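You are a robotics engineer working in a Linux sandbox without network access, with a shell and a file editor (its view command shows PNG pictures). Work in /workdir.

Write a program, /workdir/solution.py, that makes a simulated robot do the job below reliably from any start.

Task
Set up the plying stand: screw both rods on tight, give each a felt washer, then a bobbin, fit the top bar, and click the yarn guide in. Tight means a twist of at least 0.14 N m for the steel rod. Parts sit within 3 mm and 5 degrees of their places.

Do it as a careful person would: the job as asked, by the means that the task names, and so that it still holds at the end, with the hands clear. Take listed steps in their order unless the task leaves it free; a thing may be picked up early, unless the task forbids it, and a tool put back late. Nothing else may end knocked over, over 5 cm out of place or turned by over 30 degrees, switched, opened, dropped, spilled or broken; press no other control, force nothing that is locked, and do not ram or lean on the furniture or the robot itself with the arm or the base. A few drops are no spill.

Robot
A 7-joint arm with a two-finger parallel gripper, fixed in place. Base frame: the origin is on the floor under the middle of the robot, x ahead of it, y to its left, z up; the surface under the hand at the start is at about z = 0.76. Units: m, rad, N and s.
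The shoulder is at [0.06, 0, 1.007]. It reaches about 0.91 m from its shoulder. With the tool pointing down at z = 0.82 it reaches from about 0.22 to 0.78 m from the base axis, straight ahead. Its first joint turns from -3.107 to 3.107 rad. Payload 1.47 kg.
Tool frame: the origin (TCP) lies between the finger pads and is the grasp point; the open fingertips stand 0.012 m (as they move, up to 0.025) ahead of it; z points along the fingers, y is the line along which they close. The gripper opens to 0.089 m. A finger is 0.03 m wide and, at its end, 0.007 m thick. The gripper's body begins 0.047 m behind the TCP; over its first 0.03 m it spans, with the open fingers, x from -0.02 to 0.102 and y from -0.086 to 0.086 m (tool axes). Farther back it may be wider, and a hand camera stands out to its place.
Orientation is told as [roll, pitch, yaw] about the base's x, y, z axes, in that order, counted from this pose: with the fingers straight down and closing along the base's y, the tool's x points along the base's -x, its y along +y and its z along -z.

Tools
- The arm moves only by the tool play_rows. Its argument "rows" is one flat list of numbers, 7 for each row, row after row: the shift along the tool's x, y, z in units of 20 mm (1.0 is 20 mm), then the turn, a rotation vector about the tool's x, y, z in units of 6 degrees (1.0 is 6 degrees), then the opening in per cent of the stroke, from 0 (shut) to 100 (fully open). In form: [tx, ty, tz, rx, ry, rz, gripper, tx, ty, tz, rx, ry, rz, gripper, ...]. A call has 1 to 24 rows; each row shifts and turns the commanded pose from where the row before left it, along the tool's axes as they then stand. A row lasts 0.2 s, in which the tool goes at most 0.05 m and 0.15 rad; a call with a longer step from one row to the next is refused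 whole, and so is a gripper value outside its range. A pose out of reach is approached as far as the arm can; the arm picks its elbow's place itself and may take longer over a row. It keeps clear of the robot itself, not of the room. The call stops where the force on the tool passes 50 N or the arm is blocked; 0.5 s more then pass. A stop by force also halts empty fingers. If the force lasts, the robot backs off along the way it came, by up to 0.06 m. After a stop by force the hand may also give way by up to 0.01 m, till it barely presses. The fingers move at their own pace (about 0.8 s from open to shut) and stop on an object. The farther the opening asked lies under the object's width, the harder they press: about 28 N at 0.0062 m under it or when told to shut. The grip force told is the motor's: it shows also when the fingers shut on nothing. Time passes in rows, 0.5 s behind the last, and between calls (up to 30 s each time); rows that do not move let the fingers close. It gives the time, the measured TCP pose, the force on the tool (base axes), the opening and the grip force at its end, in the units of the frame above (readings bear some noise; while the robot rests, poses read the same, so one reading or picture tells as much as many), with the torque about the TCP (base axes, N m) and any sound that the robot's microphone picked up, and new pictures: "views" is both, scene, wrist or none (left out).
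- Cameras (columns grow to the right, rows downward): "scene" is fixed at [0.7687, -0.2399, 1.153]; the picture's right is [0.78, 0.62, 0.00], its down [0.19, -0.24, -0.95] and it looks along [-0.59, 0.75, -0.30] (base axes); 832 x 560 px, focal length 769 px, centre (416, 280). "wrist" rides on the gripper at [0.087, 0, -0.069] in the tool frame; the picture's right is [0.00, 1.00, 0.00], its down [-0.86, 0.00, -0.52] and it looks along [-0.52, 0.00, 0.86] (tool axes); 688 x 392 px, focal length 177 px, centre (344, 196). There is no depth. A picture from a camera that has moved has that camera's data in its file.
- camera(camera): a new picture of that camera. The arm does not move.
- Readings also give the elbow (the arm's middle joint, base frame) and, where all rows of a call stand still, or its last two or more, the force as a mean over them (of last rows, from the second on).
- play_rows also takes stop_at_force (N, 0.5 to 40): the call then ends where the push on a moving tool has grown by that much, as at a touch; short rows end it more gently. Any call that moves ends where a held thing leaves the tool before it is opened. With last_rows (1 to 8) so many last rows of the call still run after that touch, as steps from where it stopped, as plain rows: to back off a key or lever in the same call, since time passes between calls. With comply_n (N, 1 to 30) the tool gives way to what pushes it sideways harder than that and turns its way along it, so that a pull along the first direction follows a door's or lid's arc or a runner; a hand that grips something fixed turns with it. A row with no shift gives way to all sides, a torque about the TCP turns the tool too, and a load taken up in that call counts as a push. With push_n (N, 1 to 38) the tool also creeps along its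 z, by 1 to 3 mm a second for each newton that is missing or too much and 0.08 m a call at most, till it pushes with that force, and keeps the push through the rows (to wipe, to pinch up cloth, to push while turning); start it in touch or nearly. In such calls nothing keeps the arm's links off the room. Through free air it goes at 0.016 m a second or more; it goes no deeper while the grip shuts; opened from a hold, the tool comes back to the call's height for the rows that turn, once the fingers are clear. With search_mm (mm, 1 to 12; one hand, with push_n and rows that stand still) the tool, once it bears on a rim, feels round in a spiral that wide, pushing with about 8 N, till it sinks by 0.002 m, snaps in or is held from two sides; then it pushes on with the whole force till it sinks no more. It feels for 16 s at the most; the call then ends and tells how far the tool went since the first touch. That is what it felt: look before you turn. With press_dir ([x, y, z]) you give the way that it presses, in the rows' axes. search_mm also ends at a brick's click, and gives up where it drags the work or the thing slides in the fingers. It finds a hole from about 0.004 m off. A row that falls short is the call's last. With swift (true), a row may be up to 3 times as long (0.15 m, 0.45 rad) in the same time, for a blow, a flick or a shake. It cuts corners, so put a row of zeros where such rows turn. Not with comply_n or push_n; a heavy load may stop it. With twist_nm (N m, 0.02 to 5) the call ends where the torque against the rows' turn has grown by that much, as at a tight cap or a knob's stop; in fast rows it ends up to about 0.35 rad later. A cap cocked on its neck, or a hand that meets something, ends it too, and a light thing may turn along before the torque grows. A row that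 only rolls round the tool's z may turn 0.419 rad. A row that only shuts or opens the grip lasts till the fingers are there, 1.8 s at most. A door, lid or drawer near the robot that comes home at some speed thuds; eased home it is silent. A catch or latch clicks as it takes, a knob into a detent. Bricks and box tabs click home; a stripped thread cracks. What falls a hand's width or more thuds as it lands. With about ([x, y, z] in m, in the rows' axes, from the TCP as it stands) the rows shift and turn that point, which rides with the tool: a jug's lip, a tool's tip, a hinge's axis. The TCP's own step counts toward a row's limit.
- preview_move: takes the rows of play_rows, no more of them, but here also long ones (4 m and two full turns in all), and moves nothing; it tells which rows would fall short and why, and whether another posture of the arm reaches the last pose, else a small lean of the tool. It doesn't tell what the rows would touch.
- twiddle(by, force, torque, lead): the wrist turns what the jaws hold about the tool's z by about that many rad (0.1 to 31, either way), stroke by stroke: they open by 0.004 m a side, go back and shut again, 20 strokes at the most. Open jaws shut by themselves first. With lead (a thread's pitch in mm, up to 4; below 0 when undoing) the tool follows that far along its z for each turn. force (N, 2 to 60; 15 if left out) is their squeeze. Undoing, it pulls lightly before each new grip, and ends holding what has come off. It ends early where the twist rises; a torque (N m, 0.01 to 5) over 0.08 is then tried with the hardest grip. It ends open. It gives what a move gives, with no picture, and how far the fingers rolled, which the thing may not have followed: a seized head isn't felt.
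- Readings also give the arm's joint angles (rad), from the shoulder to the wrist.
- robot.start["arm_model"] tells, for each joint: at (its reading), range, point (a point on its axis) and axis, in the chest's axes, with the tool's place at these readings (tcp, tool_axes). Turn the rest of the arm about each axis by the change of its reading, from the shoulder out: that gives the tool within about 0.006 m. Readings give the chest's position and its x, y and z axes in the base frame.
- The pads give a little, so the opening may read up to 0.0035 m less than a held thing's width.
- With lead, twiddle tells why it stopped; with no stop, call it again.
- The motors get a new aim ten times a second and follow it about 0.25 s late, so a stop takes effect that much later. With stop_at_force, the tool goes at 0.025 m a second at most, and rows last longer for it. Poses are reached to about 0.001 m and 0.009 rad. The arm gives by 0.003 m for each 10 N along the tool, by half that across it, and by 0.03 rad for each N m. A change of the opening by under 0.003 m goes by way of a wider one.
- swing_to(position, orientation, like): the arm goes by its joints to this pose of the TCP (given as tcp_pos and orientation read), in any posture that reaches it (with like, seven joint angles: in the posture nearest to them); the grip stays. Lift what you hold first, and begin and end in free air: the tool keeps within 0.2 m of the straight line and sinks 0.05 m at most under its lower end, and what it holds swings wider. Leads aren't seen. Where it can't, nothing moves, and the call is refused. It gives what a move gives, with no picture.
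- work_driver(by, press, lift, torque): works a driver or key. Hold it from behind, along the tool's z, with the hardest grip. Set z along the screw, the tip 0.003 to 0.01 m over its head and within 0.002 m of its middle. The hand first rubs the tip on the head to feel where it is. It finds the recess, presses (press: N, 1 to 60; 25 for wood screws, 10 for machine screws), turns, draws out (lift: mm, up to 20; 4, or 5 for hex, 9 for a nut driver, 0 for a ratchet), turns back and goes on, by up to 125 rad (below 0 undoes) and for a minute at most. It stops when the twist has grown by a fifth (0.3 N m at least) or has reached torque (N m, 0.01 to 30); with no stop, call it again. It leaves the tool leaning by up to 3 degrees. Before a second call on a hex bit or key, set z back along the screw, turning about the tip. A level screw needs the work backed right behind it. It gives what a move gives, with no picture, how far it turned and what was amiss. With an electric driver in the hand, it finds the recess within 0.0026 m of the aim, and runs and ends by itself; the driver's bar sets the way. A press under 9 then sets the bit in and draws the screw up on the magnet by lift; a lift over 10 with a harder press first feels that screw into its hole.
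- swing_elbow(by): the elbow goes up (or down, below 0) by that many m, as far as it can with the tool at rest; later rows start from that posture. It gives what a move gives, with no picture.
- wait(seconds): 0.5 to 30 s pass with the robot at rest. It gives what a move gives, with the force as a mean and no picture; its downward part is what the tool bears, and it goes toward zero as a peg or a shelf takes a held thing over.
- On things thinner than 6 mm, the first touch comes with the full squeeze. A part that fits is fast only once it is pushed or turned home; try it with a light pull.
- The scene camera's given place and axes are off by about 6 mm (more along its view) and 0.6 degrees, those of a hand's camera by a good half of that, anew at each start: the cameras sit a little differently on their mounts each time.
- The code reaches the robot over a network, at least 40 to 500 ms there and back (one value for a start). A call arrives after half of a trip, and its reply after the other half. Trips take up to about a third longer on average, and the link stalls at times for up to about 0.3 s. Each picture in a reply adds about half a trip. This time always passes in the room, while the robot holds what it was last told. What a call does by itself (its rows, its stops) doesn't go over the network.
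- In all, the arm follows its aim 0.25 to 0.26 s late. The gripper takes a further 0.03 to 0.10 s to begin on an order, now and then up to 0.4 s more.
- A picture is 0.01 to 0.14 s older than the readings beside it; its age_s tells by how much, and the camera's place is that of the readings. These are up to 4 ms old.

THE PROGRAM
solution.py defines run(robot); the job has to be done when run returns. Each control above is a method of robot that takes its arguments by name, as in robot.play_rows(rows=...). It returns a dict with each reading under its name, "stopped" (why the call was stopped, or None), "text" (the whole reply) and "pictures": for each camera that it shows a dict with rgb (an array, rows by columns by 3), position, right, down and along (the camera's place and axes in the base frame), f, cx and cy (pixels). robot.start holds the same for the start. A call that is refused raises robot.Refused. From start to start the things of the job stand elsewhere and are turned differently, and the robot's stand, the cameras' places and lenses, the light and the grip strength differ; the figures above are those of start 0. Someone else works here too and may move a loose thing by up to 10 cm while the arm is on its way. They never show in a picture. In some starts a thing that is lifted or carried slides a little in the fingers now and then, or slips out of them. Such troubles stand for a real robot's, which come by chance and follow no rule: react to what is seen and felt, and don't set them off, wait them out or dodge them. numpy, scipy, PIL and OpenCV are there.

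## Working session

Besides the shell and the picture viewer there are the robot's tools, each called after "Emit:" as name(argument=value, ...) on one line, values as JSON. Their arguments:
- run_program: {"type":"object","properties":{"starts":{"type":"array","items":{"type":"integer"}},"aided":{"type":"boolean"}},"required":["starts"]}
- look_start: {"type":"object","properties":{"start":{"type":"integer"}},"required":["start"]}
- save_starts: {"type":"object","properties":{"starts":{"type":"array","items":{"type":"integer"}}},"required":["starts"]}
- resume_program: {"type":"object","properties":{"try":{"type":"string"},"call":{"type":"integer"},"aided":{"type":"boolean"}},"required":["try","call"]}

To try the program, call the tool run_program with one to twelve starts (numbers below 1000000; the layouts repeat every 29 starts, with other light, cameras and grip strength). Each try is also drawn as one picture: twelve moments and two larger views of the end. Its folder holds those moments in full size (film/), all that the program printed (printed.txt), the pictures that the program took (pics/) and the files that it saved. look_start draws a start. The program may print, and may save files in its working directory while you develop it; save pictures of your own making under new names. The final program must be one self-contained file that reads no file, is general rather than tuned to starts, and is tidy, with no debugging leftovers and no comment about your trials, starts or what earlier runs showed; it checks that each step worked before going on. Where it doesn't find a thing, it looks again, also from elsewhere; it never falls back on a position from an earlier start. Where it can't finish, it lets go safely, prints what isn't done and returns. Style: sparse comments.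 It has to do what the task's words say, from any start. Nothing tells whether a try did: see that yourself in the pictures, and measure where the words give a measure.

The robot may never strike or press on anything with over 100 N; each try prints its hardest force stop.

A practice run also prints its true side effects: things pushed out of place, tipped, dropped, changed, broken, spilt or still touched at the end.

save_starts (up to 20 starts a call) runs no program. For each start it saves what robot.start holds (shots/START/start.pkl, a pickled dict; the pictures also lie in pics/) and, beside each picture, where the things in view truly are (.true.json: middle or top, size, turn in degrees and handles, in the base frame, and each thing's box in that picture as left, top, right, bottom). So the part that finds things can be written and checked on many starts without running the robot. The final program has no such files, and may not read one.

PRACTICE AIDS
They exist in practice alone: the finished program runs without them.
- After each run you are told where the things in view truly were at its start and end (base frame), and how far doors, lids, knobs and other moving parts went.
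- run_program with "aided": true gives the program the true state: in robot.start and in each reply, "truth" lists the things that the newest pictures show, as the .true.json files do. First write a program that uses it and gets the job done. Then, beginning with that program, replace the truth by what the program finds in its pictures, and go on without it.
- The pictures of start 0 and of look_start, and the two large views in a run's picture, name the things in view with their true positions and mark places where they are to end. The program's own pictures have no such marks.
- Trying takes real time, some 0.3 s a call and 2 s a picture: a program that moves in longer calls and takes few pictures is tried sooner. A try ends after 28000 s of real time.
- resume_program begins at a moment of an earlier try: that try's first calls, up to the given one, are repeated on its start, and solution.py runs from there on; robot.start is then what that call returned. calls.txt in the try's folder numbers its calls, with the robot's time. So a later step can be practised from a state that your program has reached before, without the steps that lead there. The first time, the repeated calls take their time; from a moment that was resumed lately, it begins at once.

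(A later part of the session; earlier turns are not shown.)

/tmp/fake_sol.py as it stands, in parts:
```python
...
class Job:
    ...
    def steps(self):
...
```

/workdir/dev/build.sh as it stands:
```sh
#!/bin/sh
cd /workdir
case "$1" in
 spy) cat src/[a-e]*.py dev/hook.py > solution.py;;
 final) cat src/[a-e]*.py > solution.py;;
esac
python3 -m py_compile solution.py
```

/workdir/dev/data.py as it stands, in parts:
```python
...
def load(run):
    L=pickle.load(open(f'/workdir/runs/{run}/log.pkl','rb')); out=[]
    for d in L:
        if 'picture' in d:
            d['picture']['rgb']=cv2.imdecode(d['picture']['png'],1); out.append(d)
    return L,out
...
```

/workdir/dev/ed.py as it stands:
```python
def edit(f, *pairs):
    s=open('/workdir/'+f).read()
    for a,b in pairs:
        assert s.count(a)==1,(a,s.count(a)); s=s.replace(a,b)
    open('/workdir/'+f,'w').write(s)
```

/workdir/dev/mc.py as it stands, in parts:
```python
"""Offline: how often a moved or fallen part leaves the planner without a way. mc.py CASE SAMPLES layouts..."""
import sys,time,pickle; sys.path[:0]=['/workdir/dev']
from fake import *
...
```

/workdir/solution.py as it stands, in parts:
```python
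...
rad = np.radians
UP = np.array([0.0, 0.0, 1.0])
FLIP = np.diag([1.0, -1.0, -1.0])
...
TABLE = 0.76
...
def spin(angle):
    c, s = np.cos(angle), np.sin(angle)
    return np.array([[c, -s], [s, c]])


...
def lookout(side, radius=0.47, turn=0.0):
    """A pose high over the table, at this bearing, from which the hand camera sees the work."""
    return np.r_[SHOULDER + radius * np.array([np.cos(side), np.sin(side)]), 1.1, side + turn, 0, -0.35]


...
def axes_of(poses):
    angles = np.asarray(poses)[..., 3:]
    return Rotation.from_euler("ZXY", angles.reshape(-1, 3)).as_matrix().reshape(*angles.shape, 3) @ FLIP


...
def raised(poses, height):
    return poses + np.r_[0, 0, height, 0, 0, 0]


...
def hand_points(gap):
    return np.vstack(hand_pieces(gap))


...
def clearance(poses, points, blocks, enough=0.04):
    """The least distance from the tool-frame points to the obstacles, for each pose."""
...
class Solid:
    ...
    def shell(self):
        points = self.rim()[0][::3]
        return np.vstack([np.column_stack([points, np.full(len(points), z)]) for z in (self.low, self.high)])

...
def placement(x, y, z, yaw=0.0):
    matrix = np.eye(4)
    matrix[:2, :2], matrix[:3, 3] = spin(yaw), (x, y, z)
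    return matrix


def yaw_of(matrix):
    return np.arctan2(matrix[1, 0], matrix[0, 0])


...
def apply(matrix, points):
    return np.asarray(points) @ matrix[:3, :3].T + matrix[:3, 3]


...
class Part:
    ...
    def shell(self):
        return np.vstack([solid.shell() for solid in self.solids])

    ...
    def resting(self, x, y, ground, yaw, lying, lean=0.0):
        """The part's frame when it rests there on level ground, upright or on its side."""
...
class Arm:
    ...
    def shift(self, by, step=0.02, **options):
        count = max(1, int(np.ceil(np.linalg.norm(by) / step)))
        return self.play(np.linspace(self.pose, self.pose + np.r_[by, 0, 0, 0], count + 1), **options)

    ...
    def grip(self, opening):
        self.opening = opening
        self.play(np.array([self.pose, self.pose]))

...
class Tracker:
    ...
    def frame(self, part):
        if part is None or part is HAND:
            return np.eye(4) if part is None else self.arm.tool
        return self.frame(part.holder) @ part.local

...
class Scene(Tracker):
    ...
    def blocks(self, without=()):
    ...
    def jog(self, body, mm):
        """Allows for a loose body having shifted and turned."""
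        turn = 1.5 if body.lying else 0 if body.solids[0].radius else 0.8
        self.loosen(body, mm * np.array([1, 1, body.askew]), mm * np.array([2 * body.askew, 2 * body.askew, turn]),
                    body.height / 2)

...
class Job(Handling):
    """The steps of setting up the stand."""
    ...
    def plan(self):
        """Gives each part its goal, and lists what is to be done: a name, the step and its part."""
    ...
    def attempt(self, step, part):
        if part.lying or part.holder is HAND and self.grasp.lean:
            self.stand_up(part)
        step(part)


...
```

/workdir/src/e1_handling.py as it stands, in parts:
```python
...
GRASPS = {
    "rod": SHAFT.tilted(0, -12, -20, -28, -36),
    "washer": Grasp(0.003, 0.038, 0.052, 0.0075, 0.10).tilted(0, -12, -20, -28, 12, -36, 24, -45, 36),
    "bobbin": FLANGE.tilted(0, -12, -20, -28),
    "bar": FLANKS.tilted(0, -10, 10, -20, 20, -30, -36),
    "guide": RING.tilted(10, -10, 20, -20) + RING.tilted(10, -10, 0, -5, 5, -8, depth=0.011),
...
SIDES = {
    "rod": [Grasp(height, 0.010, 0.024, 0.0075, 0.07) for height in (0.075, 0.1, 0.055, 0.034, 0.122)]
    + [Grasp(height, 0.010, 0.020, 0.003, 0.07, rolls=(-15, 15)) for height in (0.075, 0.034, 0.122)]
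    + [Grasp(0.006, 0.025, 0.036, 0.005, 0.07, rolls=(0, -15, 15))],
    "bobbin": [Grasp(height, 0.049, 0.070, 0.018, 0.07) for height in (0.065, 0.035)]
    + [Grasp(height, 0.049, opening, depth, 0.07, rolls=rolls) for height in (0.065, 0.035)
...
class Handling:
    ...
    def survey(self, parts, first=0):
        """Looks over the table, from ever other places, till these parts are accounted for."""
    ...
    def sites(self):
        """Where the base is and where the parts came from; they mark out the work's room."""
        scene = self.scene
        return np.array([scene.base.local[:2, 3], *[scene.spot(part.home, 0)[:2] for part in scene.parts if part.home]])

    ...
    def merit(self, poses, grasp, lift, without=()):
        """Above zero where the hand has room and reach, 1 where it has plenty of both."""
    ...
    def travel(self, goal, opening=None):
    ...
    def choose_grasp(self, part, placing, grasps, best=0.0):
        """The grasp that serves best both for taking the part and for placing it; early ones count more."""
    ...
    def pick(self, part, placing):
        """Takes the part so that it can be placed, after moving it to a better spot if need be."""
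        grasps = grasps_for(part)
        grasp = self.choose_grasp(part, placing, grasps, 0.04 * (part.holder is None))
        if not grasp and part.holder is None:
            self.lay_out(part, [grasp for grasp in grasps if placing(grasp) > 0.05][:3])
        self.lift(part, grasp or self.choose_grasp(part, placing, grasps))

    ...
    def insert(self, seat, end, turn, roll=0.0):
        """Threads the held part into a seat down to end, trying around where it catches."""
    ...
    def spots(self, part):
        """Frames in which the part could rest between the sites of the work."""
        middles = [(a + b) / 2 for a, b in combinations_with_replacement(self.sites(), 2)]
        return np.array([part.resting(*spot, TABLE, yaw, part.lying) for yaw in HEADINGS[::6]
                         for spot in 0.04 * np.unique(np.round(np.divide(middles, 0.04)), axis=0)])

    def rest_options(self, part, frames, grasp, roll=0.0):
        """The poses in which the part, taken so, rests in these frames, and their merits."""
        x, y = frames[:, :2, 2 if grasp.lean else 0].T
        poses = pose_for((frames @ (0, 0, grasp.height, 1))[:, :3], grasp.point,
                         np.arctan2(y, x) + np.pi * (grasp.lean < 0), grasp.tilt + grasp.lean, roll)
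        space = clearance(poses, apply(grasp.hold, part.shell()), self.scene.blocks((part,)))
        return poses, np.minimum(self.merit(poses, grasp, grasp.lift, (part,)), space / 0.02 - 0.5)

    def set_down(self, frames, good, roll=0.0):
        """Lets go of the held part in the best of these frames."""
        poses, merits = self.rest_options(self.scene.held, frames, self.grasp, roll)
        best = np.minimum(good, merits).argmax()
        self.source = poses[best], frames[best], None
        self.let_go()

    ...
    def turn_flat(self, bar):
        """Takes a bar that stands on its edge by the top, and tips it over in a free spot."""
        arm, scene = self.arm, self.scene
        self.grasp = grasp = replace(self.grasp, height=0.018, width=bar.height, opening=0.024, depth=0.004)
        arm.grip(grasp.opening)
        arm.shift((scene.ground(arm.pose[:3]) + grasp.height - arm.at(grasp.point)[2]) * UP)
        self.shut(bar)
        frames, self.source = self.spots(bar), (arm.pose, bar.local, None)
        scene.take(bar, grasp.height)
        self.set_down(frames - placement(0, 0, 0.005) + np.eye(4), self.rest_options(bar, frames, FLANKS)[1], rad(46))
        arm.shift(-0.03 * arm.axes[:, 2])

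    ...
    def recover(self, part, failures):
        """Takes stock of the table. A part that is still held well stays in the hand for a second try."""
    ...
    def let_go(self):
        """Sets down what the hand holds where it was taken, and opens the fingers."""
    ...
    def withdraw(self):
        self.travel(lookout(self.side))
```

View /workdir/v/mc_fell-rod.png

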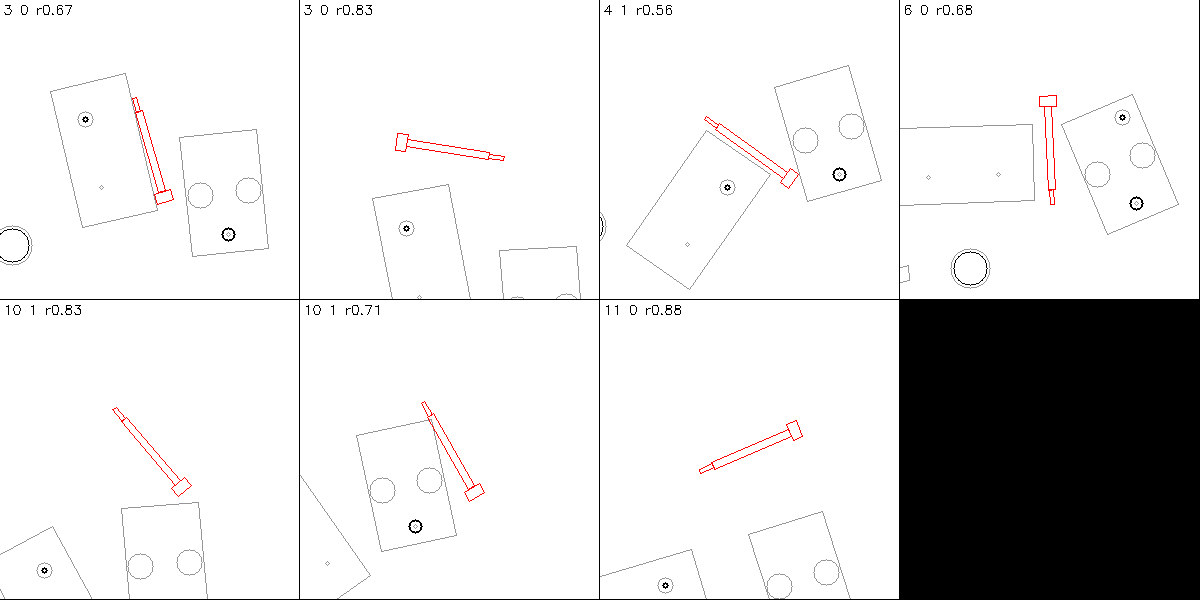

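View /workdir/v/mc_fell-guide.png

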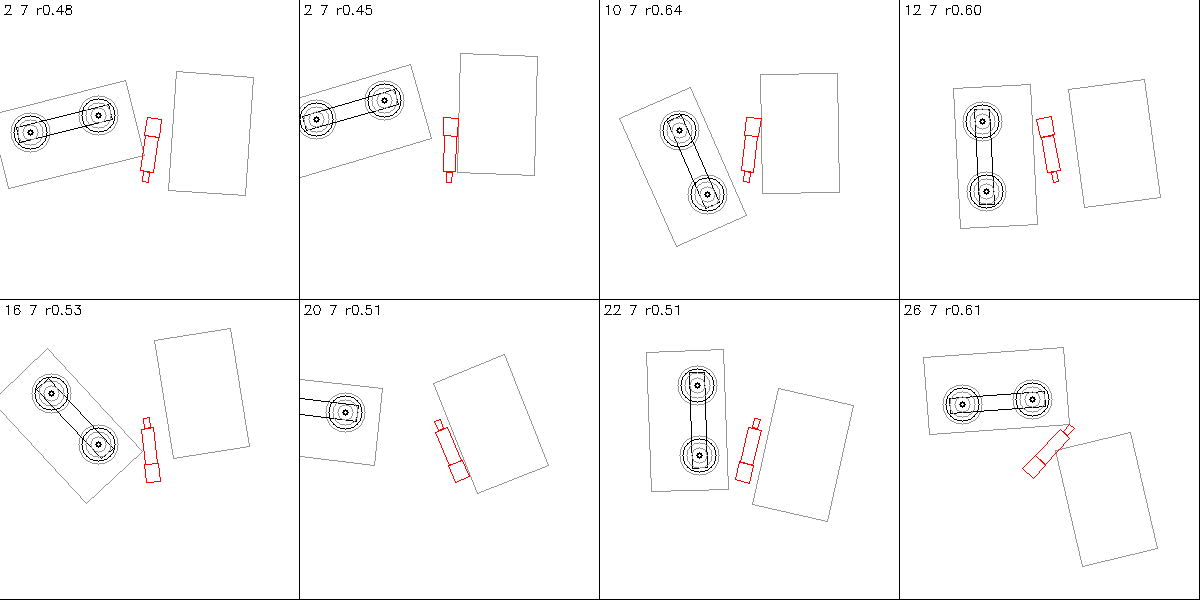

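```bash
cd /workdir && cat > dev/x_awk.py <<'E'

def _run(robot):
    job = Job(robot); sc, arm = job.scene, job.arm
    job.survey(sc.parts[:5]); steps = job.plan()
    rng = np.random.default_rng(int(abs(job.side)*1e6)+SEED)
    lay = job.lay_out; job.lay_out = lambda *a: (print('LAY OUT'), lay(*a))
    lift = job.lift
    def lift2(part, g):
        if g: print('lift', part.kind, 'h %.3f tilt %.0f along %.2f open %.3f' % (g.height, np.degrees(g.tilt+g.lean), g.along, g.opening), g.rolls)
        lift(part, g)
    job.lift = lift2
    def redo(part):
        for k in range(1, 7):
            try:
                job.recover(part, k)
                print('found', 'lying'*int(part.lying), 'askew'*part.askew, apply(sc.frame(part), part.height/2*UP).round(3))
                job.attempt(lambda p: job.pick(p, lambda g: 1), part); print(part.kind, 'RECOVERED'); return True
            except (Trouble, robot.Refused) as e:
                print(' !', part.kind, e)
                if 'no way' in str(e) and k > 1: break
        print(part.kind, 'FAILED')
    def near(part, lying, margin):
        """A frame close beside the base."""
        for _ in range(2000):
            side = rng.integers(4); half = (0.1, 0.055) if side % 2 == 0 else (0.055, 0.1)
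            f = sc.base.local @ placement(0, 0, 0, side*np.pi/2)
            p = apply(f, (half[0]+margin, rng.uniform(-1, 1)*half[1], 0))
            out = spin(job.side)[:, 0]
            if p[:2] @ out < (job.sites() @ out).min(): continue
            fr = part.resting(*p[:2], TABLE, yaw_of(f)+np.pi*rng.integers(2)+(0 if lying else np.pi/2), lying)
            if clearance(np.zeros(6), apply(fr, part.shell()) @ FLIP, [b[:6]+[1] for b in sc.blocks((part, sc.base))]) > .02: return fr
    bar, bobbin = steps[6][2], steps[4][2]
    try:
        # the bar on its edge
        job.pick(bar, lambda g: 1); frames = job.spots(bar); frames[:, 2, 3] += .012
        poses, merits = job.rest_options(bar, frames, job.grasp, rad(68)); ok = np.flatnonzero(merits > .5*merits.max()); k = rng.choice(ok)
        pose = poses[k]; pose[2] += TABLE+.003 - (hand_points(.03) @ axes_of(pose).T+pose[:3])[:, 2].min()
        job.travel(raised(pose, .04)); arm.shift(-.04*UP, stop_at_force=3); arm.grip(.03); arm.shift(-.04*arm.axes[:, 2]); bar.holder = bar.local = None
        if redo(bar):
            # the bar beside the base, set down by its end
            job.let_go(); fr = near(bar, False, .011+.016)
            job.lift(bar, job.choose_grasp(bar, lambda g: job.rest_options(bar, fr[None], g)[1].max()+.6, GRASPS['bar']))
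            job.set_down(fr[None], 1); arm.shift(.0*UP)
            towards = sc.base.local[:2, 3]-fr[:2, 3]; n = fr[:2, 1]*np.sign(fr[:2, 1] @ towards)
            job.travel(raised(arm.pose, .05)); arm.shift(np.r_[-.022*n, 0]); arm.grip(0.001); arm.shift(-.049*UP, stop_at_force=3); arm.shift(np.r_[.018*n, 0], stop_at_force=3); arm.shift(np.r_[-.004*n, 0]); arm.shift(.05*UP); arm.grip(.036)
            sc.jog(bar, 8)
            if redo(bar): job.let_go()
    except (Lost, Trouble) as e: print('lost', e)
    for bobbin in (steps[4][2], steps[5][2]):
      try:
        job.let_go()
        job.lift(bobbin, job.choose_grasp(bobbin, lambda g: 1, [replace(SIDES['bobbin'][0], tilt=rad(-55))]) or job.choose_grasp(bobbin, lambda g: 1, GRASPS['bobbin']))
        if job.grasp.width > .05: print('no side grasp'); job.travel(lookout(job.side+.1, .52)); arm.grip(.08)
        else:
            g = job.grasp = replace(job.grasp, lean=np.pi/2)
            frs = np.array([near(bobbin, True, .029+.012) for _ in range(12)]); poses, merits = job.rest_options(bobbin, frs, g); k = job.merit(poses, g, .07, (bobbin, sc.base)).argmax()
            job.travel(raised(poses[k], .06)); arm.shift(-.06*UP, stop_at_force=3); n = sc.base.local[:2, 3]-frs[k][:2, 3]; n = frs[k][:2, 0]*np.sign(frs[k][:2, 0] @ n)
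            arm.shift(np.r_[.012*n, 0], stop_at_force=2); arm.grip(.062); arm.shift(.06*UP)
        bobbin.holder = bobbin.local = None
        if redo(bobbin): job.let_go()
      except (Lost, Trouble) as e: print('lost', e)
    job.let_go(); job.withdraw()
SEED = 0
E
python3 - <<'E'
import sys; sys.path.insert(0,'/workdir/dev')
from ed import edit
edit('/workdir/src/e1_handling.py',
('''        self.set_down(frames - placement(0, 0, 0.005) + np.eye(4), self.rest''','''        self.set_down(placement(0, 0, -0.005) @ frames, self.rest'''))
E
dev/build.sh spy && cat dev/x_awk.py >> solution.py && python3 -m py_compile solution.py
```

```text
Traceback (most recent call last):
  File "<stdin>", line 3, in <module>
  File "/workdir/dev/ed.py", line 2, in edit
    s=open('/workdir/'+f).read()
      ~~~~^^^^^^^^^^^^^^^
FileNotFoundError: [Errno 2] No such file or directory: '/workdir//workdir/src/e1_handling.py'
```

Emit:
run_program(starts=[1,8,17,19], aided=true)

```text
start 1: the program ran to its end; ended at 419 s after 199 calls; force stops 0; side effects: none; picture: runs/034_start1/film.png
truly, at the start (base frame, m): plying stand base middle [0.352, 0.305, 0.779], turned 126.0 degrees; felt washer middle [0.519, 0.227, 0.789], turned -50.0 degrees; plying bobbin middle [0.483, 0.403, 0.81], turned -9.0 degrees; felt washer middle [0.564, 0.174, 0.789], turned -50.0 degrees; plying bobbin middle [0.27, 0.464, 0.81], turned -12.0 degrees; top bar middle [0.367, 0.572, 0.767], turned 125.0 degrees; steel rod middle [0.568, 0.262, 0.856], turned -50.0 degrees; steel rod middle [0.607, 0.217, 0.856], turned -50.0 degrees; yarn guide middle [0.496, 0.162, 0.81], turned -50.0 degrees; parts board middle [0.542, 0.2, 0.775], turned -50.0 degrees; ball winder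 crank middle [0.693, 0.311, 0.823], turned to 0.0 degrees (shut 0.0, open 360.0)
truly, at the end (base frame, m): plying stand base middle [0.351, 0.305, 0.779], turned 127.0 degrees; felt washer middle [0.519, 0.227, 0.789], turned -50.0 degrees; plying bobbin middle [0.484, 0.404, 0.81], turned 91.0 degrees; felt washer middle [0.564, 0.174, 0.789], turned -50.0 degrees; plying bobbin middle [0.269, 0.463, 0.81], turned -13.0 degrees; top bar middle [0.355, 0.561, 0.767], turned 65.0 degrees; steel rod middle [0.568, 0.262, 0.856], turned -50.0 degrees; steel rod middle [0.607, 0.217, 0.856], turned -50.0 degrees; yarn guide middle [0.496, 0.162, 0.81], turned -50.0 degrees; parts board middle [0.542, 0.2, 0.775], turned -50.0 degrees; ball winder crank middle [0.693, 0.311, 0.823], turned to 0.0 degrees (shut 0.0, open 360.0)
truly, parts that move: ball winder crank turns from 0 (shut) to 360 (open) degrees: 0 at the start, 0 to 0 on the way, 0 at the end; ball winder chuck turns from 0 (shut) to 360 (open) degrees: 0 at the start, 0 to 0 on the way, 0 at the end; ball winder guide arm turns from 0 (shut) to 75 (open) degrees: 0 at the start, 0 to 0 on the way, 0 at the end
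lift bar h 0.009 tilt 0 along 0.00 open 0.036 (0, -6, 6, -12, 12)
found  askew [0.362 0.557 0.775]
lift bar h 0.009 tilt 0 along 0.00 open 0.036 (0, -6, 6, -12, 12)
 ! bar the bar stood on its edge
found   [0.36  0.56  0.762]
lift bar h 0.009 tilt 0 along 0.00 open 0.036 (0, -6, 6, -12, 12)
bar RECOVERED
lost no way to take the bar to its place
lift bobbin h 0.065 tilt -55 along 0.00 open 0.070 (0,)
found lying askew [0.44  0.353 0.79 ]
LAY OUT
lift bobbin h 0.065 tilt 0 along 0.00 open 0.089 (-30, 30)
lift bobbin h 0.065 tilt 22 along 0.00 open 0.070 (0,)
 ! bobbin the bobbin has slipped
 ! bobbin the bobbin has slipped
found lying  [0.45  0.484 0.789]
lift bobbin h 0.065 tilt 22 along 0.00 open 0.070 (0,)
lift bobbin h 0.096 tilt 0 along 0.00 open 0.076 (0,)
bobbin RECOVERED
lift bobbin h 0.065 tilt -55 along 0.00 open 0.070 (0,)
lost the fingers missed the bobbin

start 8: the program ran to its end; ended at 401 s after 177 calls; force stops 0; side effects: none; picture: runs/034_start8/film.png
truly, at the start (base frame, m): plying stand base middle [0.349, 0.378, 0.779], turned -42.0 degrees; felt washer middle [0.48, 0.259, 0.789], turned -64.0 degrees; plying bobbin middle [0.243, 0.326, 0.81], turned 36.0 degrees; felt washer middle [0.51, 0.197, 0.789], turned -64.0 degrees; plying bobbin middle [0.402, 0.533, 0.81], turned -26.0 degrees; top bar middle [0.102, 0.548, 0.767], turned -166.0 degrees; steel rod middle [0.536, 0.282, 0.856], turned -64.0 degrees; steel rod middle [0.562, 0.228, 0.856], turned -64.0 degrees; yarn guide middle [0.441, 0.202, 0.81], turned -64.0 degrees
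truly, at the end (base frame, m): 
truly, parts that move: ball winder crank turns from 0 (shut) to 360 (open) degrees: 0 at the start, 0 to 0 on the way, 0 at the end; ball winder chuck turns from 0 (shut) to 360 (open) degrees: 0 at the start, 0 to 0 on the way, 0 at the end; ball winder guide arm turns from 0 (shut) to 75 (open) degrees: 0 at the start, 0 to 0 on the way, 0 at the end
lift bar h 0.009 tilt 0 along 0.00 open 0.036 (0, -6, 6, -12, 12)
found  askew [0.166 0.438 0.774]
lift bar h 0.009 tilt 0 along 0.00 open 0.036 (0, -6, 6, -12, 12)
 ! bar the bar is not where it was
found  askew [0.166 0.438 0.774]
lift bar h 0.009 tilt 10 along 0.00 open 0.036 (0, -6, 6, -12, 12)
 ! bar the bar is not where it was
found  askew [0.166 0.438 0.774]
lift bar h 0.009 tilt 20 along 0.00 open 0.036 (0, -6, 6, -12, 12)
 ! bar the bar is not where it was
found  askew [0.166 0.438 0.773]
lift bar h 0.009 tilt -10 along 0.00 open 0.036 (0, -6, 6, -12, 12)
 ! bar the bar is not where it was
found  askew [0.166 0.438 0.774]
lift bar h 0.009 tilt 10 along 0.00 open 0.036 (0, -6, 6, -12, 12)
 ! bar the bar is not where it was
found  askew [0.166 0.438 0.774]
lift bar h 0.009 tilt 10 along 0.00 open 0.036 (0, -6, 6, -12, 12)
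 ! bar the bar stood on its edge
bar FAILED
lift bobbin h 0.065 tilt -55 along 0.00 open 0.070 (0,)
found   [0.403 0.533 0.81 ]
lift bobbin h 0.096 tilt 0 along 0.00 open 0.076 (0,)
bobbin RECOVERED
lost no way to take the bobbin to its place

start 17: the program ran to its end; ended at 156 s after 66 calls; force stops 0; side effects: ply bar is still touched; picture: runs/034_start17/film.png
truly, at the start (base frame, m): plying stand base middle [0.425, 0.34, 0.779], turned 31.0 degrees; felt washer middle [0.632, 0.217, 0.789], turned -32.0 degrees; plying bobbin middle [0.266, 0.457, 0.81], turned -69.0 degrees; felt washer middle [0.691, 0.18, 0.789], turned -32.0 degrees; plying bobbin middle [0.616, 0.323, 0.81], turned 141.0 degrees; top bar middle [0.543, 0.511, 0.767], turned -51.0 degrees; steel rod middle [0.668, 0.265, 0.856], turned -32.0 degrees; steel rod middle [0.719, 0.233, 0.856], turned -32.0 degrees; yarn guide middle [0.63, 0.147, 0.81], turned -32.0 degrees
truly, at the end (base frame, m): plying stand base middle [0.425, 0.34, 0.779], turned 31.0 degrees; felt washer middle [0.632, 0.217, 0.789], turned -32.0 degrees; plying bobbin middle [0.266, 0.457, 0.81], turned -69.0 degrees; felt washer middle [0.691, 0.18, 0.789], turned -32.0 degrees; plying bobbin middle [0.616, 0.323, 0.81], turned 141.0 degrees; top bar middle [0.526, 0.25, 0.797], turned 165.0 degrees; steel rod middle [0.668, 0.265, 0.856], turned -32.0 degrees; steel rod middle [0.719, 0.233, 0.856], turned -32.0 degrees; parts board middle [0.662, 0.198, 0.775], turned -32.0 degrees; ball winder crank middle [0.799, 0.276, 0.823], turned to 0.0 degrees (shut 0.0, open 360.0); ball winder chuck middle [0.854, 0.433, 0.811], turned to 0.0 degrees (shut 0.0, open 360.0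); ball winder core middle [0.544, 0.644, 0.807], turned -45.0 degrees; ball winder core middle [0.643, 0.63, 0.807], turned -45.0 degrees; ball winder guide arm middle [0.955, 0.375, 0.868], turned to 0.0 degrees (shut 0.0, open 75.0)
truly, parts that move: ball winder crank turns from 0 (shut) to 360 (open) degrees: 0 at the start, 0 to 0 on the way, 0 at the end; ball winder chuck turns from 0 (shut) to 360 (open) degrees: 0 at the start, 0 to 0 on the way, 0 at the end; ball winder guide arm turns from 0 (shut) to 75 (open) degrees: 0 at the start, 0 to 0 on the way, 0 at the end
lift bar h 0.009 tilt -10 along 0.00 open 0.036 (0, -6, 6, -12, 12)
found   [0.526 0.25  0.767]
lift bar h 0.009 tilt 0 along 0.00 open 0.036 (0, -6, 6, -12, 12)
bar RECOVERED
lift bar h 0.009 tilt 10 along 0.00 open 0.036 (0, -6, 6, -12, 12)
lost no free way for the hand
lost no free way for the hand
lost no free way for the hand
Traceback (most recent call last):
  File "solution.py", line 1766, in run
    try: _run(spy)
         ~~~~^^^^^
  File "solution.py", line 1830, in _run
    job.let_go(); job.withdraw()
    ~~~~~~~~~~^^
  File "solution.py", line 1437, in let_go
    self.travel(raised(pose, 0.055))
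    ~~~~~~~~~~~^^^^^^^^^^^^^^^^^^^^^
  File "solution.py", line 1153, in travel
    raise Trouble("no free way for the hand")
<run_path>.Trouble: no free way for the hand

start 19: the program ran to its end; ended at 51 s after 17 calls; force stops 0; side effects: ply bar is still touched; picture: runs/034_start19/film.png
truly, at the start (base frame, m): plying stand base middle [0.454, 0.496, 0.779], turned 105.0 degrees; felt washer middle [0.544, 0.257, 0.789], turned -53.0 degrees; plying bobbin middle [0.359, 0.318, 0.81], turned -3.0 degrees; felt washer middle [0.585, 0.202, 0.789], turned -53.0 degrees; plying bobbin middle [0.254, 0.42, 0.81], turned 81.0 degrees; top bar middle [0.313, 0.642, 0.767], turned -39.0 degrees; steel rod middle [0.594, 0.289, 0.856], turned -53.0 degrees; steel rod middle [0.63, 0.241, 0.856], turned -53.0 degrees; yarn guide middle [0.516, 0.193, 0.81], turned -53.0 degrees
truly, at the end (base frame, m): plying stand base middle [0.454, 0.496, 0.779], turned 105.0 degrees; felt washer middle [0.544, 0.257, 0.789], turned -53.0 degrees; plying bobbin middle [0.359, 0.318, 0.81], turned -3.0 degrees; felt washer middle [0.585, 0.202, 0.789], turned -53.0 degrees; plying bobbin middle [0.254, 0.42, 0.81], turned 81.0 degrees; top bar middle [0.313, 0.642, 0.796], turned -39.0 degrees; steel rod middle [0.594, 0.289, 0.856], turned -53.0 degrees; steel rod middle [0.63, 0.241, 0.856], turned -53.0 degrees; yarn guide middle [0.516, 0.193, 0.81], turned -53.0 degrees; ball winder core middle [0.474, 0.714, 0.807], turned -45.0 degrees; empty spool middle [0.417, 0.856, 0.811], turned -45.0 degrees; ball winder core middle [0.573, 0.7, 0.807], turned -45.0 degrees; empty spool middle [0.375, 0.926, 0.811], turned -45.0 degrees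; full spool middle [0.516, 0.856, 0.811], turned -45.0 degrees
truly, parts that move: ball winder crank turns from 0 (shut) to 360 (open) degrees: 0 at the start, 0 to 0 on the way, 0 at the end
lift bar h 0.009 tilt 0 along 0.00 open 0.036 (0, -6, 6, -12, 12)
Traceback (most recent call last):
  File "solution.py", line 1766, in run
    try: _run(spy)
         ~~~~^^^^^
  File "solution.py", line 1804, in _run
    poses, merits = job.rest_options(bar, frames, job.grasp, rad(68)); ok = np.flatnonzero(merits > .5*merits.max()); k = rng.choice(ok)
                                                                                                                          ~~~~~~~~~~^^^^
  File "numpy/random/_generator.pyx", line 869, in numpy.random._generator.Generator.choice
ValueError: a cannot be empty unless no samples are taken
```

```bash
cd /workdir && grep -n "slipped\|missed" runs/034_start1/trace.txt; awk '/LAY OUT/{f=1} f' runs/034_start1/trace.txt | cut -c1-190 | grep -v camera | head -75; tail -22 runs/034_start1/trace.txt | cut -c1-190 | grep -v camera
```

```text
166:   ##  ! bobbin the bobbin has slipped
168:   ##  ! bobbin the bobbin has slipped
243:   ## lost the fingers missed the bobbin
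   ## LAY OUT
   ## lift bobbin h 0.065 tilt 0 along 0.00 open 0.089 (-30, 30)
109 lift>reach_round>travel t238 [0.4544, 0.3455, 0.8706] [0.52, 0.018, 2.231] F [0.4, 0.6, 0.4] 0.0 gap 0.0881 q -0.099 1.241 1.592
110 travel>settle>swing t240 [0.453, 0.344, 0.8688] [0.522, 0.018, 2.231] F [-0.2, 0.7, -0.3] 0.0 gap 0.0881 q -0.099 1.257 1.592
   ##    base 0.74 [1.9 0.2 0. ] bobbin 0.85 [0.5 1.1 0.3]
112 reach_round>settle>swing t242 [0.4531, 0.3441, 0.8691] [0.522, 0.018, 2.231] F [-0.2, -0.2, 0.6] 0.01 gap 0.0881 q -0.099 1.257 1.592
113 reach_round>descend>shift t246 [0.4537, 0.345, 0.7974] [0.522, 0.017, 2.225] F [0.4, -0.4, 0.5] -0.04 gap 0.0881 q -0.094 1.316 1.592
   ##    base 0.59 [1.7 0.  0. ] bobbin 0.69 [0.3 0.8 0.2]
115 lift>reach_round>shift t248 [0.4534, 0.3434, 0.797] [0.523, 0.017, 2.225] F [0.0, -0.1, 1.0] -0.01 gap 0.0881 q -0.094 1.323 1.59
116 lift>shut>grip t250 [0.4534, 0.3434, 0.7972] [0.522, 0.017, 2.225] F [-0.1, -1.1, 0.2] 0.01 gap 0.0484 q -0.094 1.323 1.59
117 lift2>lift>shift t251 [0.4522, 0.3425, 0.8274] [0.524, 0.018, 2.225] F [-1.2, 0.3, -0.3] 0.0 gap 0.0484 q -0.096 1.314 1.592
   ##    base 0.70 [ 2.9 -0.1  0. ] bobbinH 0.66 [ 0.2  0.2 -1.4] moved [-0.2 -0.8  0.7]
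119 set_down>let_go>travel t255 [0.4539, 0.3442, 1.0218] [0.524, 0.018, 2.225] F [0.9, 0.6, -0.5] 0.02 gap 0.0484 q -0.094 0.747 1.609
120 set_down>let_go>travel t260 [0.4377, 0.4751, 1.0178] [0.054, 0.004, -1.309] F [-0.9, 0.2, -0.1] -0.03 gap 0.0484 q 0.339 1.34 -0.829
121 set_down>let_go>travel t262 [0.4314, 0.4918, 1.0193] [0.002, 0.0, -0.962] F [0.3, 0.9, -0.8] 0.02 gap 0.0484 q 0.394 1.189 -1.148
122 set_down>let_go>travel t264 [0.4314, 0.4931, 0.8533] [0.002, 0.0, -0.962] F [0.1, 0.0, -1.2] 0.01 gap 0.0484 q 0.372 1.524 -1.103
123 travel>settle>swing t266 [0.4311, 0.4929, 0.8545] [0.0, 0.0, -0.962] F [0.4, 0.0, -1.1] 0.01 gap 0.0484 q 0.372 1.524 -1.103
124 let_go>descend>shift t269 [0.4313, 0.4929, 0.7992] [0.0, 0.0, -0.962] F [-0.8, 0.4, -0.2] 0.03 gap 0.0484 q 0.351 1.559 -1.084
125 set_down>let_go>grip t270 [0.4313, 0.4929, 0.7992] [0.0, 0.002, -0.962] F [-0.3, -0.8, -0.8] 0.03 gap 0.089 q 0.351 1.56 -1.084
   ## lift bobbin h 0.065 tilt 22 along 0.00 open 0.070 (0,)
126 lift>reach_round>travel t273 [0.4318, 0.4938, 0.9946] [0.0, 0.002, -0.962] F [0.6, -0.2, -1.2] 0.02 gap 0.089 q 0.412 1.253 -1.138
127 lift>reach_round>travel t275 [0.433, 0.4886, 0.8699] [-0.001, -0.386, -0.958] F [1.2, -0.3, 0.7] -0.02 gap 0.0696 q 0.29 1.285 -0.916
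128 travel>settle>swing t276 [0.4332, 0.4901, 0.8675] [-0.003, -0.386, -0.958] F [-0.1, -0.6, -0.1] 0.01 gap 0.0696 q 0.29 1.278 -0.918
   ##    base 0.53 [-0.2  0.8  0. ] bobbin 0.73 [ 0.7 -0.4 -0.2]
130 reach_round>settle>swing t278 [0.4418, 0.4957, 0.8672] [-0.003, -0.385, -0.957] F [0.3, -0.6, -0.8] 0.03 gap 0.0696 q 0.239 1.215 -0.949
131 reach_round>descend>shift t282 [0.4415, 0.4963, 0.7968] [-0.003, -0.386, -0.958] F [0.1, 0.6, -0.5] -0.02 gap 0.0696 q 0.225 1.267 -0.894
   ##    base 0.23 [-0.2  0.9  0. ] bobbin 0.66 [ 1.3 -1.3 -0.2]
133 lift>reach_round>shift t284 [0.4418, 0.4941, 0.7981] [-0.002, -0.386, -0.958] F [0.7, 0.2, 0.6] 0.03 gap 0.0696 q 0.225 1.279 -0.895
134 lift>shut>grip t286 [0.4417, 0.4941, 0.7978] [-0.003, -0.386, -0.958] F [-0.5, -0.1, -0.4] 0.03 gap 0.0481 q 0.225 1.279 -0.894
135 lift2>lift>shift t287 [0.4424, 0.4952, 0.8283] [-0.003, -0.386, -0.956] F [0.0, 1.0, 3.4] 0.11 gap 0.0427 q 0.234 1.255 -0.918
   ##  ! bobbin the bobbin has slipped
136 put_back>let_go>travel t289 [0.4435, 0.4951, 0.8683] [0.012, -0.382, -0.963] F [1.1, 0.9, 3.0] -0.05 gap 0.0002 q 0.243 1.236 -0.941 stopped in row 3: the held thing left the tool; the c
   ##  ! bobbin the bobbin has slipped
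137 put_back>let_go>grip t290 [0.4413, 0.4942, 0.8639] [-0.002, -0.38, -0.957] F [-1.6, 0.2, -0.6] -0.01 gap 0.07 q 0.244 1.236 -0.944
138 recover>survey>travel t292 [0.4426, 0.4934, 1.0028] [-0.002, -0.379, -0.956] F [-0.5, 0.1, 0.9] -0.01 gap 0.07 q 0.246 0.892 -1.08
139 recover>survey>travel t294 [0.2102, 0.4992, 1.0972] [0.004, 0.347, -1.86] F [0.6, 0.8, 0.4] -0.01 gap 0.07 q 0.394 1.922 -0.052
140 travel>settle>swing t295 [0.2107, 0.4981, 1.1001] [0.004, 0.347, -1.86] F [0.2, -0.8, 0.2] -0.02 gap 0.07 q 0.394 1.918 -0.054
141 recover>survey>swing t297 [0.2102, 0.4977, 1.0997] [-0.003, 0.351, -1.864] F [0.4, 0.4, 0.3] -0.02 gap 0.07 q 0.026 1.925 -0.009
143 recover>survey>swing t299 [0.4952, 0.3837, 1.1004] [0.003, 0.348, -2.421] F [0.1, -0.1, 0.3] 0.01 gap 0.07 q -0.201 1.688 -0.007
145 recover>survey>swing t301 [0.5719, 0.0839, 1.0999] [0.002, 0.351, -2.976] F [-0.9, -0.1, 0.6] 0.04 gap 0.07 q -0.007 1.929 -0.002
   ## found lying  [0.45  0.484 0.789]
   ## lift bobbin h 0.065 tilt 22 along 0.00 open 0.070 (0,)
147 lift>reach_round>travel t332 [0.456, 0.4764, 0.8686] [-0.002, -0.386, 2.04] F [0.6, 0.7, -0.1] -0.02 gap 0.07 q 0.234 1.681 1.662
148 travel>settle>swing t334 [0.4552, 0.473, 0.8674] [-0.002, -0.386, 2.044] F [-0.7, -0.3, -0.8] 0.01 gap 0.07 q 0.236 1.693 1.651
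   ##    base 0.73 [1.9 0.7 0. ] bobbin 0.78 [ 0.4  0.3 -0.2]
150 reach_round>settle>swing t336 [0.4551, 0.4731, 0.8675] [-0.002, -0.386, 2.044] F [-0.2, 0.5, 0.2] -0.01 gap 0.07 q 0.236 1.693 1.651
151 reach_round>descend>shift t339 [0.4551, 0.4733, 0.7978] [-0.002, -0.388, 2.045] F [0.1, -0.1, 0.5] -0.02 gap 0.07 q 0.237 1.724 1.595
   ##    base 0.51 [ 2.5 -1.5  0. ] bobbin 0.78 [-0.1  0.3 -0.2]
153 lift>shut>grip t342 [0.455, 0.4732, 0.7979] [-0.002, -0.386, 2.044] F [0.2, 1.1, 0.2] -0.04 gap 0.0482 q 0.237 1.724 1.595
154 lift2>lift>shift t343 [0.4535, 0.4738, 0.8265] [0.0, -0.386, 2.044] F [-0.1, 0.6, -0.7] -0.02 gap 0.0482 q 0.234 1.719 1.62
   ##    base 0.60 [ 2.5 -1.   0. ] bobbinH 0.72 [ 0.8  0.3 -0.1] moved [ 0.5 -1.   0.3]
156 insert>present>travel t348 [0.4057, 0.4177, 1.0426] [-0.002, -0.386, 2.044] F [0.0, -0.2, -0.9] -0.01 gap 0.0482 q 0.22 1.745 1.717
157 insert>present>travel t353 [0.4609, 0.3715, 1.0423] [0.006, -0.054, -1.775] F [0.2, -0.2, -2.3] 0.01 gap 0.0482 q 0.489 1.464 -0.506
158 insert>present>travel t356 [0.483, 0.3922, 1.0429] [-0.005, 1.182, -1.775] F [-0.6, 0.1, -0.1] 0.0 gap 0.0482 q 0.393 2.204 -2.053
159 insert>present>travel t358 [0.4831, 0.3937, 0.856] [0.007, 1.188, -1.761] F [-0.5, -0.1, -1.9] -0.03 gap 0.0482 q 0.367 2.213 -2.67
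160 travel>settle>swing t359 [0.4831, 0.3944, 0.8567] [0.007, 1.188, -1.763] F [-0.2, -0.3, -0.6] 0.0 gap 0.0482 q 0.368 2.211 -2.665
   ##    base 0.66 [1.5 0.3 0. ] bobbinH 0.77 [-0.2  0.1  0.9] moved [1.7 0.9 0. ]
162 present>settle>swing t361 [0.4822, 0.3938, 0.8565] [-0.007, 1.18, -1.777] F [0.1, 0.8, -1.4] 0.0 gap 0.0482 q 0.368 2.213 -2.653
163 present>descend>shift t363 [0.4819, 0.394, 0.8279] [-0.01, 1.18, -1.778] F [-0.4, 0.7, -1.1] 0.03 gap 0.0482 q 0.354 2.192 -2.73
164 insert>present>shift t364 [0.4821, 0.3943, 0.8296] [-0.009, 1.18, -1.777] F [-0.5, -0.1, -0.7] -0.03 gap 0.0482 q 0.354 2.192 -2.726
   ##    base 0.70 [1.4 0.3 0. ] bobbinH 0.78 [-0.1 -0.1  0.6] moved [-0.1  0.1  0. ]
166 present>settle>swing t365 [0.4823, 0.3943, 0.8236] [-0.007, 1.18, -1.775] F [-0.3, -0.2, -1.3] -0.05 gap 0.0482 q 0.351 2.189 -2.742
167 lower>descend>shift t366 [0.4822, 0.3943, 0.8218] [-0.005, 1.182, -1.773] F [-0.4, 0.2, 1.0] 0.04 gap 0.0482 q 0.349 2.187 -2.747 stopped in row 1: the force on the tool changed by as mu
168 lower>descend>shift t368 [0.4818, 0.3941, 0.8217] [0.005, 1.184, -1.765] F [0.4, 0.1, 0.8] 0.0 gap 0.0482 q 0.349 2.189 -2.756 stopped in row 1: the force on the tool changed by as much 
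169 stand_up>release>grip t369 [0.4819, 0.3941, 0.8218] [-0.009, 1.176, -1.777] F [-0.4, -0.1, -0.4] 0.02 gap 0.0704 q 0.349 2.187 -2.744
   ## lift bobbin h 0.096 tilt 0 along 0.00 open 0.076 (0,)
170 lift>reach_round>travel t371 [0.4793, 0.3926, 1.001] [-0.01, 1.175, -1.779] F [0.0, 0.5, -0.5] -0.02 gap 0.0704 q 0.384 2.238 -2.182
171 lift>reach_round>travel t374 [0.487, 0.4043, 0.9028] [0.002, 0.002, -1.244] F [-0.1, -0.5, 0.1] 0.01 gap 0.0765 q 0.3 1.627 -1.044
172 travel>settle>swing t375 [0.4833, 0.4038, 0.9055] [0.003, 0.004, -1.244] F [-0.1, 0.5, -0.5] 0.0 gap 0.0765 q 0.302 1.642 -1.042
   ##    base 0.77 [1.4 0.1 0. ] bobbin 0.79 [-0.2 -0.5 -0.3]
174 reach_round>settle>swing t377 [0.4834, 0.4037, 0.9055] [0.003, 0.002, -1.244] F [0.1, 0.3, 0.4] 0.02 gap 0.0765 q 0.302 1.641 -1.042
175 reach_round>descend>shift t380 [0.4837, 0.4033, 0.8527] [0.003, 0.002, -1.244] F [-1.0, 0.5, 1.2] 0.01 gap 0.0765 q 0.291 1.703 -1.025
   ##    base 0.76 [1.1 0.1 0. ] bobbin 0.72 [-0.1 -0.8 -0.7]
177 lift>shut>grip t383 [0.4836, 0.4033, 0.8528] [0.003, 0.002, -1.244] F [0.0, -0.6, 2.0] 0.01 gap 0.0574 q 0.291 1.702 -1.025
178 lift2>lift>shift t384 [0.4843, 0.404, 0.8828] [0.0, 0.002, -1.244] F [0.3, -0.6, -1.0] 0.0 gap 0.0574 q 0.302 1.663 -1.033
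183 travel>settle>swing t391 [0.4837, 0.4033, 0.9075] [0.004, 0.002, -1.245] F [-0.7, 0.5, -0.9] 0.02 gap 0.0574 q 0.321 1.639 -1.037
184 let_go>descend>shift t394 [0.4837, 0.404, 0.8528] [0.004, 0.002, -1.243] F [1.2, 0.4, -0.9] 0.0 gap 0.0574 q 0.309 1.7 -1.018
185 let_go>grip t395 [0.4838, 0.404, 0.8529] [0.004, 0.002, -1.243] F [0.1, 0.5, 0.9] 0.01 gap 0.0761 q 0.309 1.7 -1.018
   ## lift bobbin h 0.065 tilt -55 along 0.00 open 0.070 (0,)
186 lift>reach_round>travel t396 [0.4828, 0.4025, 0.9998] [0.004, 0.004, -1.243] F [-0.8, -0.4, -0.7] 0.02 gap 0.0761 q 0.346 1.459 -1.054
187 lift>reach_round>travel t401 [0.2709, 0.4638, 0.9032] [0.003, 0.961, 3.067] F [-1.0, 0.5, -0.8] 0.03 gap 0.0699 q 0.929 2.087 2.353
188 reach_round>travel>raise_elbow t402 [0.2712, 0.4635, 0.903] [0.003, 0.961, 3.067] F [0.3, -1.1, -0.4] 0.0 gap 0.0699 q 0.766 2.093 2.335 out of reach, approached as far as the arm can: r
189 travel>settle>swing t403 [0.2714, 0.4637, 0.9018] [0.003, 0.961, 3.067] F [0.9, 0.2, -0.9] 0.03 gap 0.0699 q 0.768 2.093 2.337
   ##    base 0.71 [1.1 0.4 0. ] bobbin 0.90 [ 1.  -0.  -0.2]
191 reach_round>settle>swing t406 [0.2714, 0.4637, 0.9018] [0.004, 0.96, 3.066] F [-0.4, -0.5, -0.3] 0.0 gap 0.0699 q 0.768 2.093 2.337
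192 reach_round>descend>shift t409 [0.2702, 0.4637, 0.8321] [0.002, 0.962, 3.065] F [0.1, 0.5, 0.3] -0.01 gap 0.0699 q 0.696 2.087 2.485
   ##    base 0.66 [1.  0.6 0. ] bobbin 0.87 [ 1.2 -0.  -0.2]
194 lift>reach_round>shift t411 [0.2709, 0.4645, 0.8322] [0.004, 0.96, 3.067] F [-0.1, 0.7, 0.4] 0.01 gap 0.0699 q 0.696 2.086 2.484
195 lift>shut>grip t413 [0.271, 0.4644, 0.8319] [0.002, 0.962, 3.065] F [0.7, 0.1, 0.5] -0.01 gap 0.0576 q 0.696 2.086 2.485
   ## lost the fingers missed the bobbin
196 let_go>grip t414 [0.271, 0.4644, 0.832] [0.002, 0.96, 3.065] F [0.4, -0.3, -0.4] 0.0 gap 0.0704 q 0.696 2.086 2.484
197 withdraw>travel t416 [0.2724, 0.4629, 1.0015] [0.002, 0.96, 3.067] F [0.3, 0.2, -0.8] 0.01 gap 0.0704 q 0.789 2.037 2.098
198 withdraw>travel t418 [0.4115, 0.3101, 1.0991] [-0.002, 0.353, -2.417] F [-0.5, -0.1, -0.4] -0.02 gap 0.0704 q -0.082 2.096 0.023
199 travel>settle>swing t419 [0.4133, 0.3097, 1.0997] [-0.002, 0.352, -2.421] F [-1.2, -0.8, 1.5] -0.01 gap 0.0704 q -0.082 2.091 0.024
   ##   wall 548 cpu 116
```

```bash
cd /workdir && python3 - <<'E'
import glob,pickle,numpy as np
for d in sorted(glob.glob('runs/0[123]*/log.pkl')):
    L=pickle.load(open(d,'rb'))
    for i,e in enumerate(L):
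        if e.get('stack') and 'shut' in e['stack'] and 'tcp_pos' in e and e['tcp_pos'][2]<.83 and .044<e['finger_gap']<.062:
            print(d[5:-8],e['n'],'tilt %.0f roll %.0f'%tuple(np.degrees(e['pose'][[5,4]])),'z',e['tcp_pos'][2],'gap',e['finger_gap'],'lay' if 'lay_out' in e['stack'] else '', [x['finger_gap'] for x in L[i+1:i+7] if 'finger_gap' in x])
E
```

```text
019_start89 141 tilt -9 roll -0 z 0.8145 gap 0.0483  [0.0483, 0.0483, 0.0483, 0.0483, 0.0483]
019_start94 229 tilt 61 roll 0 z 0.8135 gap 0.0484  [0.0484, 0.0484, 0.0484, 0.0605, 0.0605]
024_start158 278 tilt 35 roll -0 z 0.7979 gap 0.0481  [0.0481, 0.0481, 0.0481, 0.0481, 0.0481]
025_start175 184 tilt -40 roll 0 z 0.7972 gap 0.0486  [0.0486, 0.0, 0.0705, 0.0705]
025_start175 203 tilt 35 roll 0 z 0.7976 gap 0.0488  [0.0488, 0.0488, 0.0488, 0.0488, 0.0488]
025_start176 210 tilt 22 roll 0 z 0.7974 gap 0.0488  [0.0488, 0.0488, 0.0488, 0.0488, 0.0488]
025_start179 212 tilt 10 roll 0 z 0.7963 gap 0.0486  [0.0486, 0.0486, 0.0486, 0.0486, 0.0486]
025_start181 213 tilt 0 roll 0 z 0.7938 gap 0.0484 lay [0.0484, 0.0484, 0.0484, 0.0484, 0.0484]
025_start181 232 tilt 22 roll 0 z 0.797 gap 0.0485  [0.0485, 0.0485, 0.0485, 0.0485, 0.0485]
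025_start186 191 tilt 10 roll -0 z 0.7955 gap 0.0483  [0.0483, 0.0483, 0.0483, 0.0, 0.0695]
025_start190 233 tilt 26 roll 0 z 0.7987 gap 0.0488  [0.0488, 0.0488, 0.0488, 0.0488]
034_start1 116 tilt -1 roll -30 z 0.7972 gap 0.0484 lay [0.0484, 0.0484, 0.0484, 0.0484, 0.0484]
034_start1 134 tilt 22 roll 0 z 0.7978 gap 0.0481  [0.0427, 0.0002, 0.07, 0.07, 0.07, 0.07]
034_start1 153 tilt 22 roll 0 z 0.7979 gap 0.0482  [0.0482, 0.0482, 0.0482, 0.0482, 0.0482]
```

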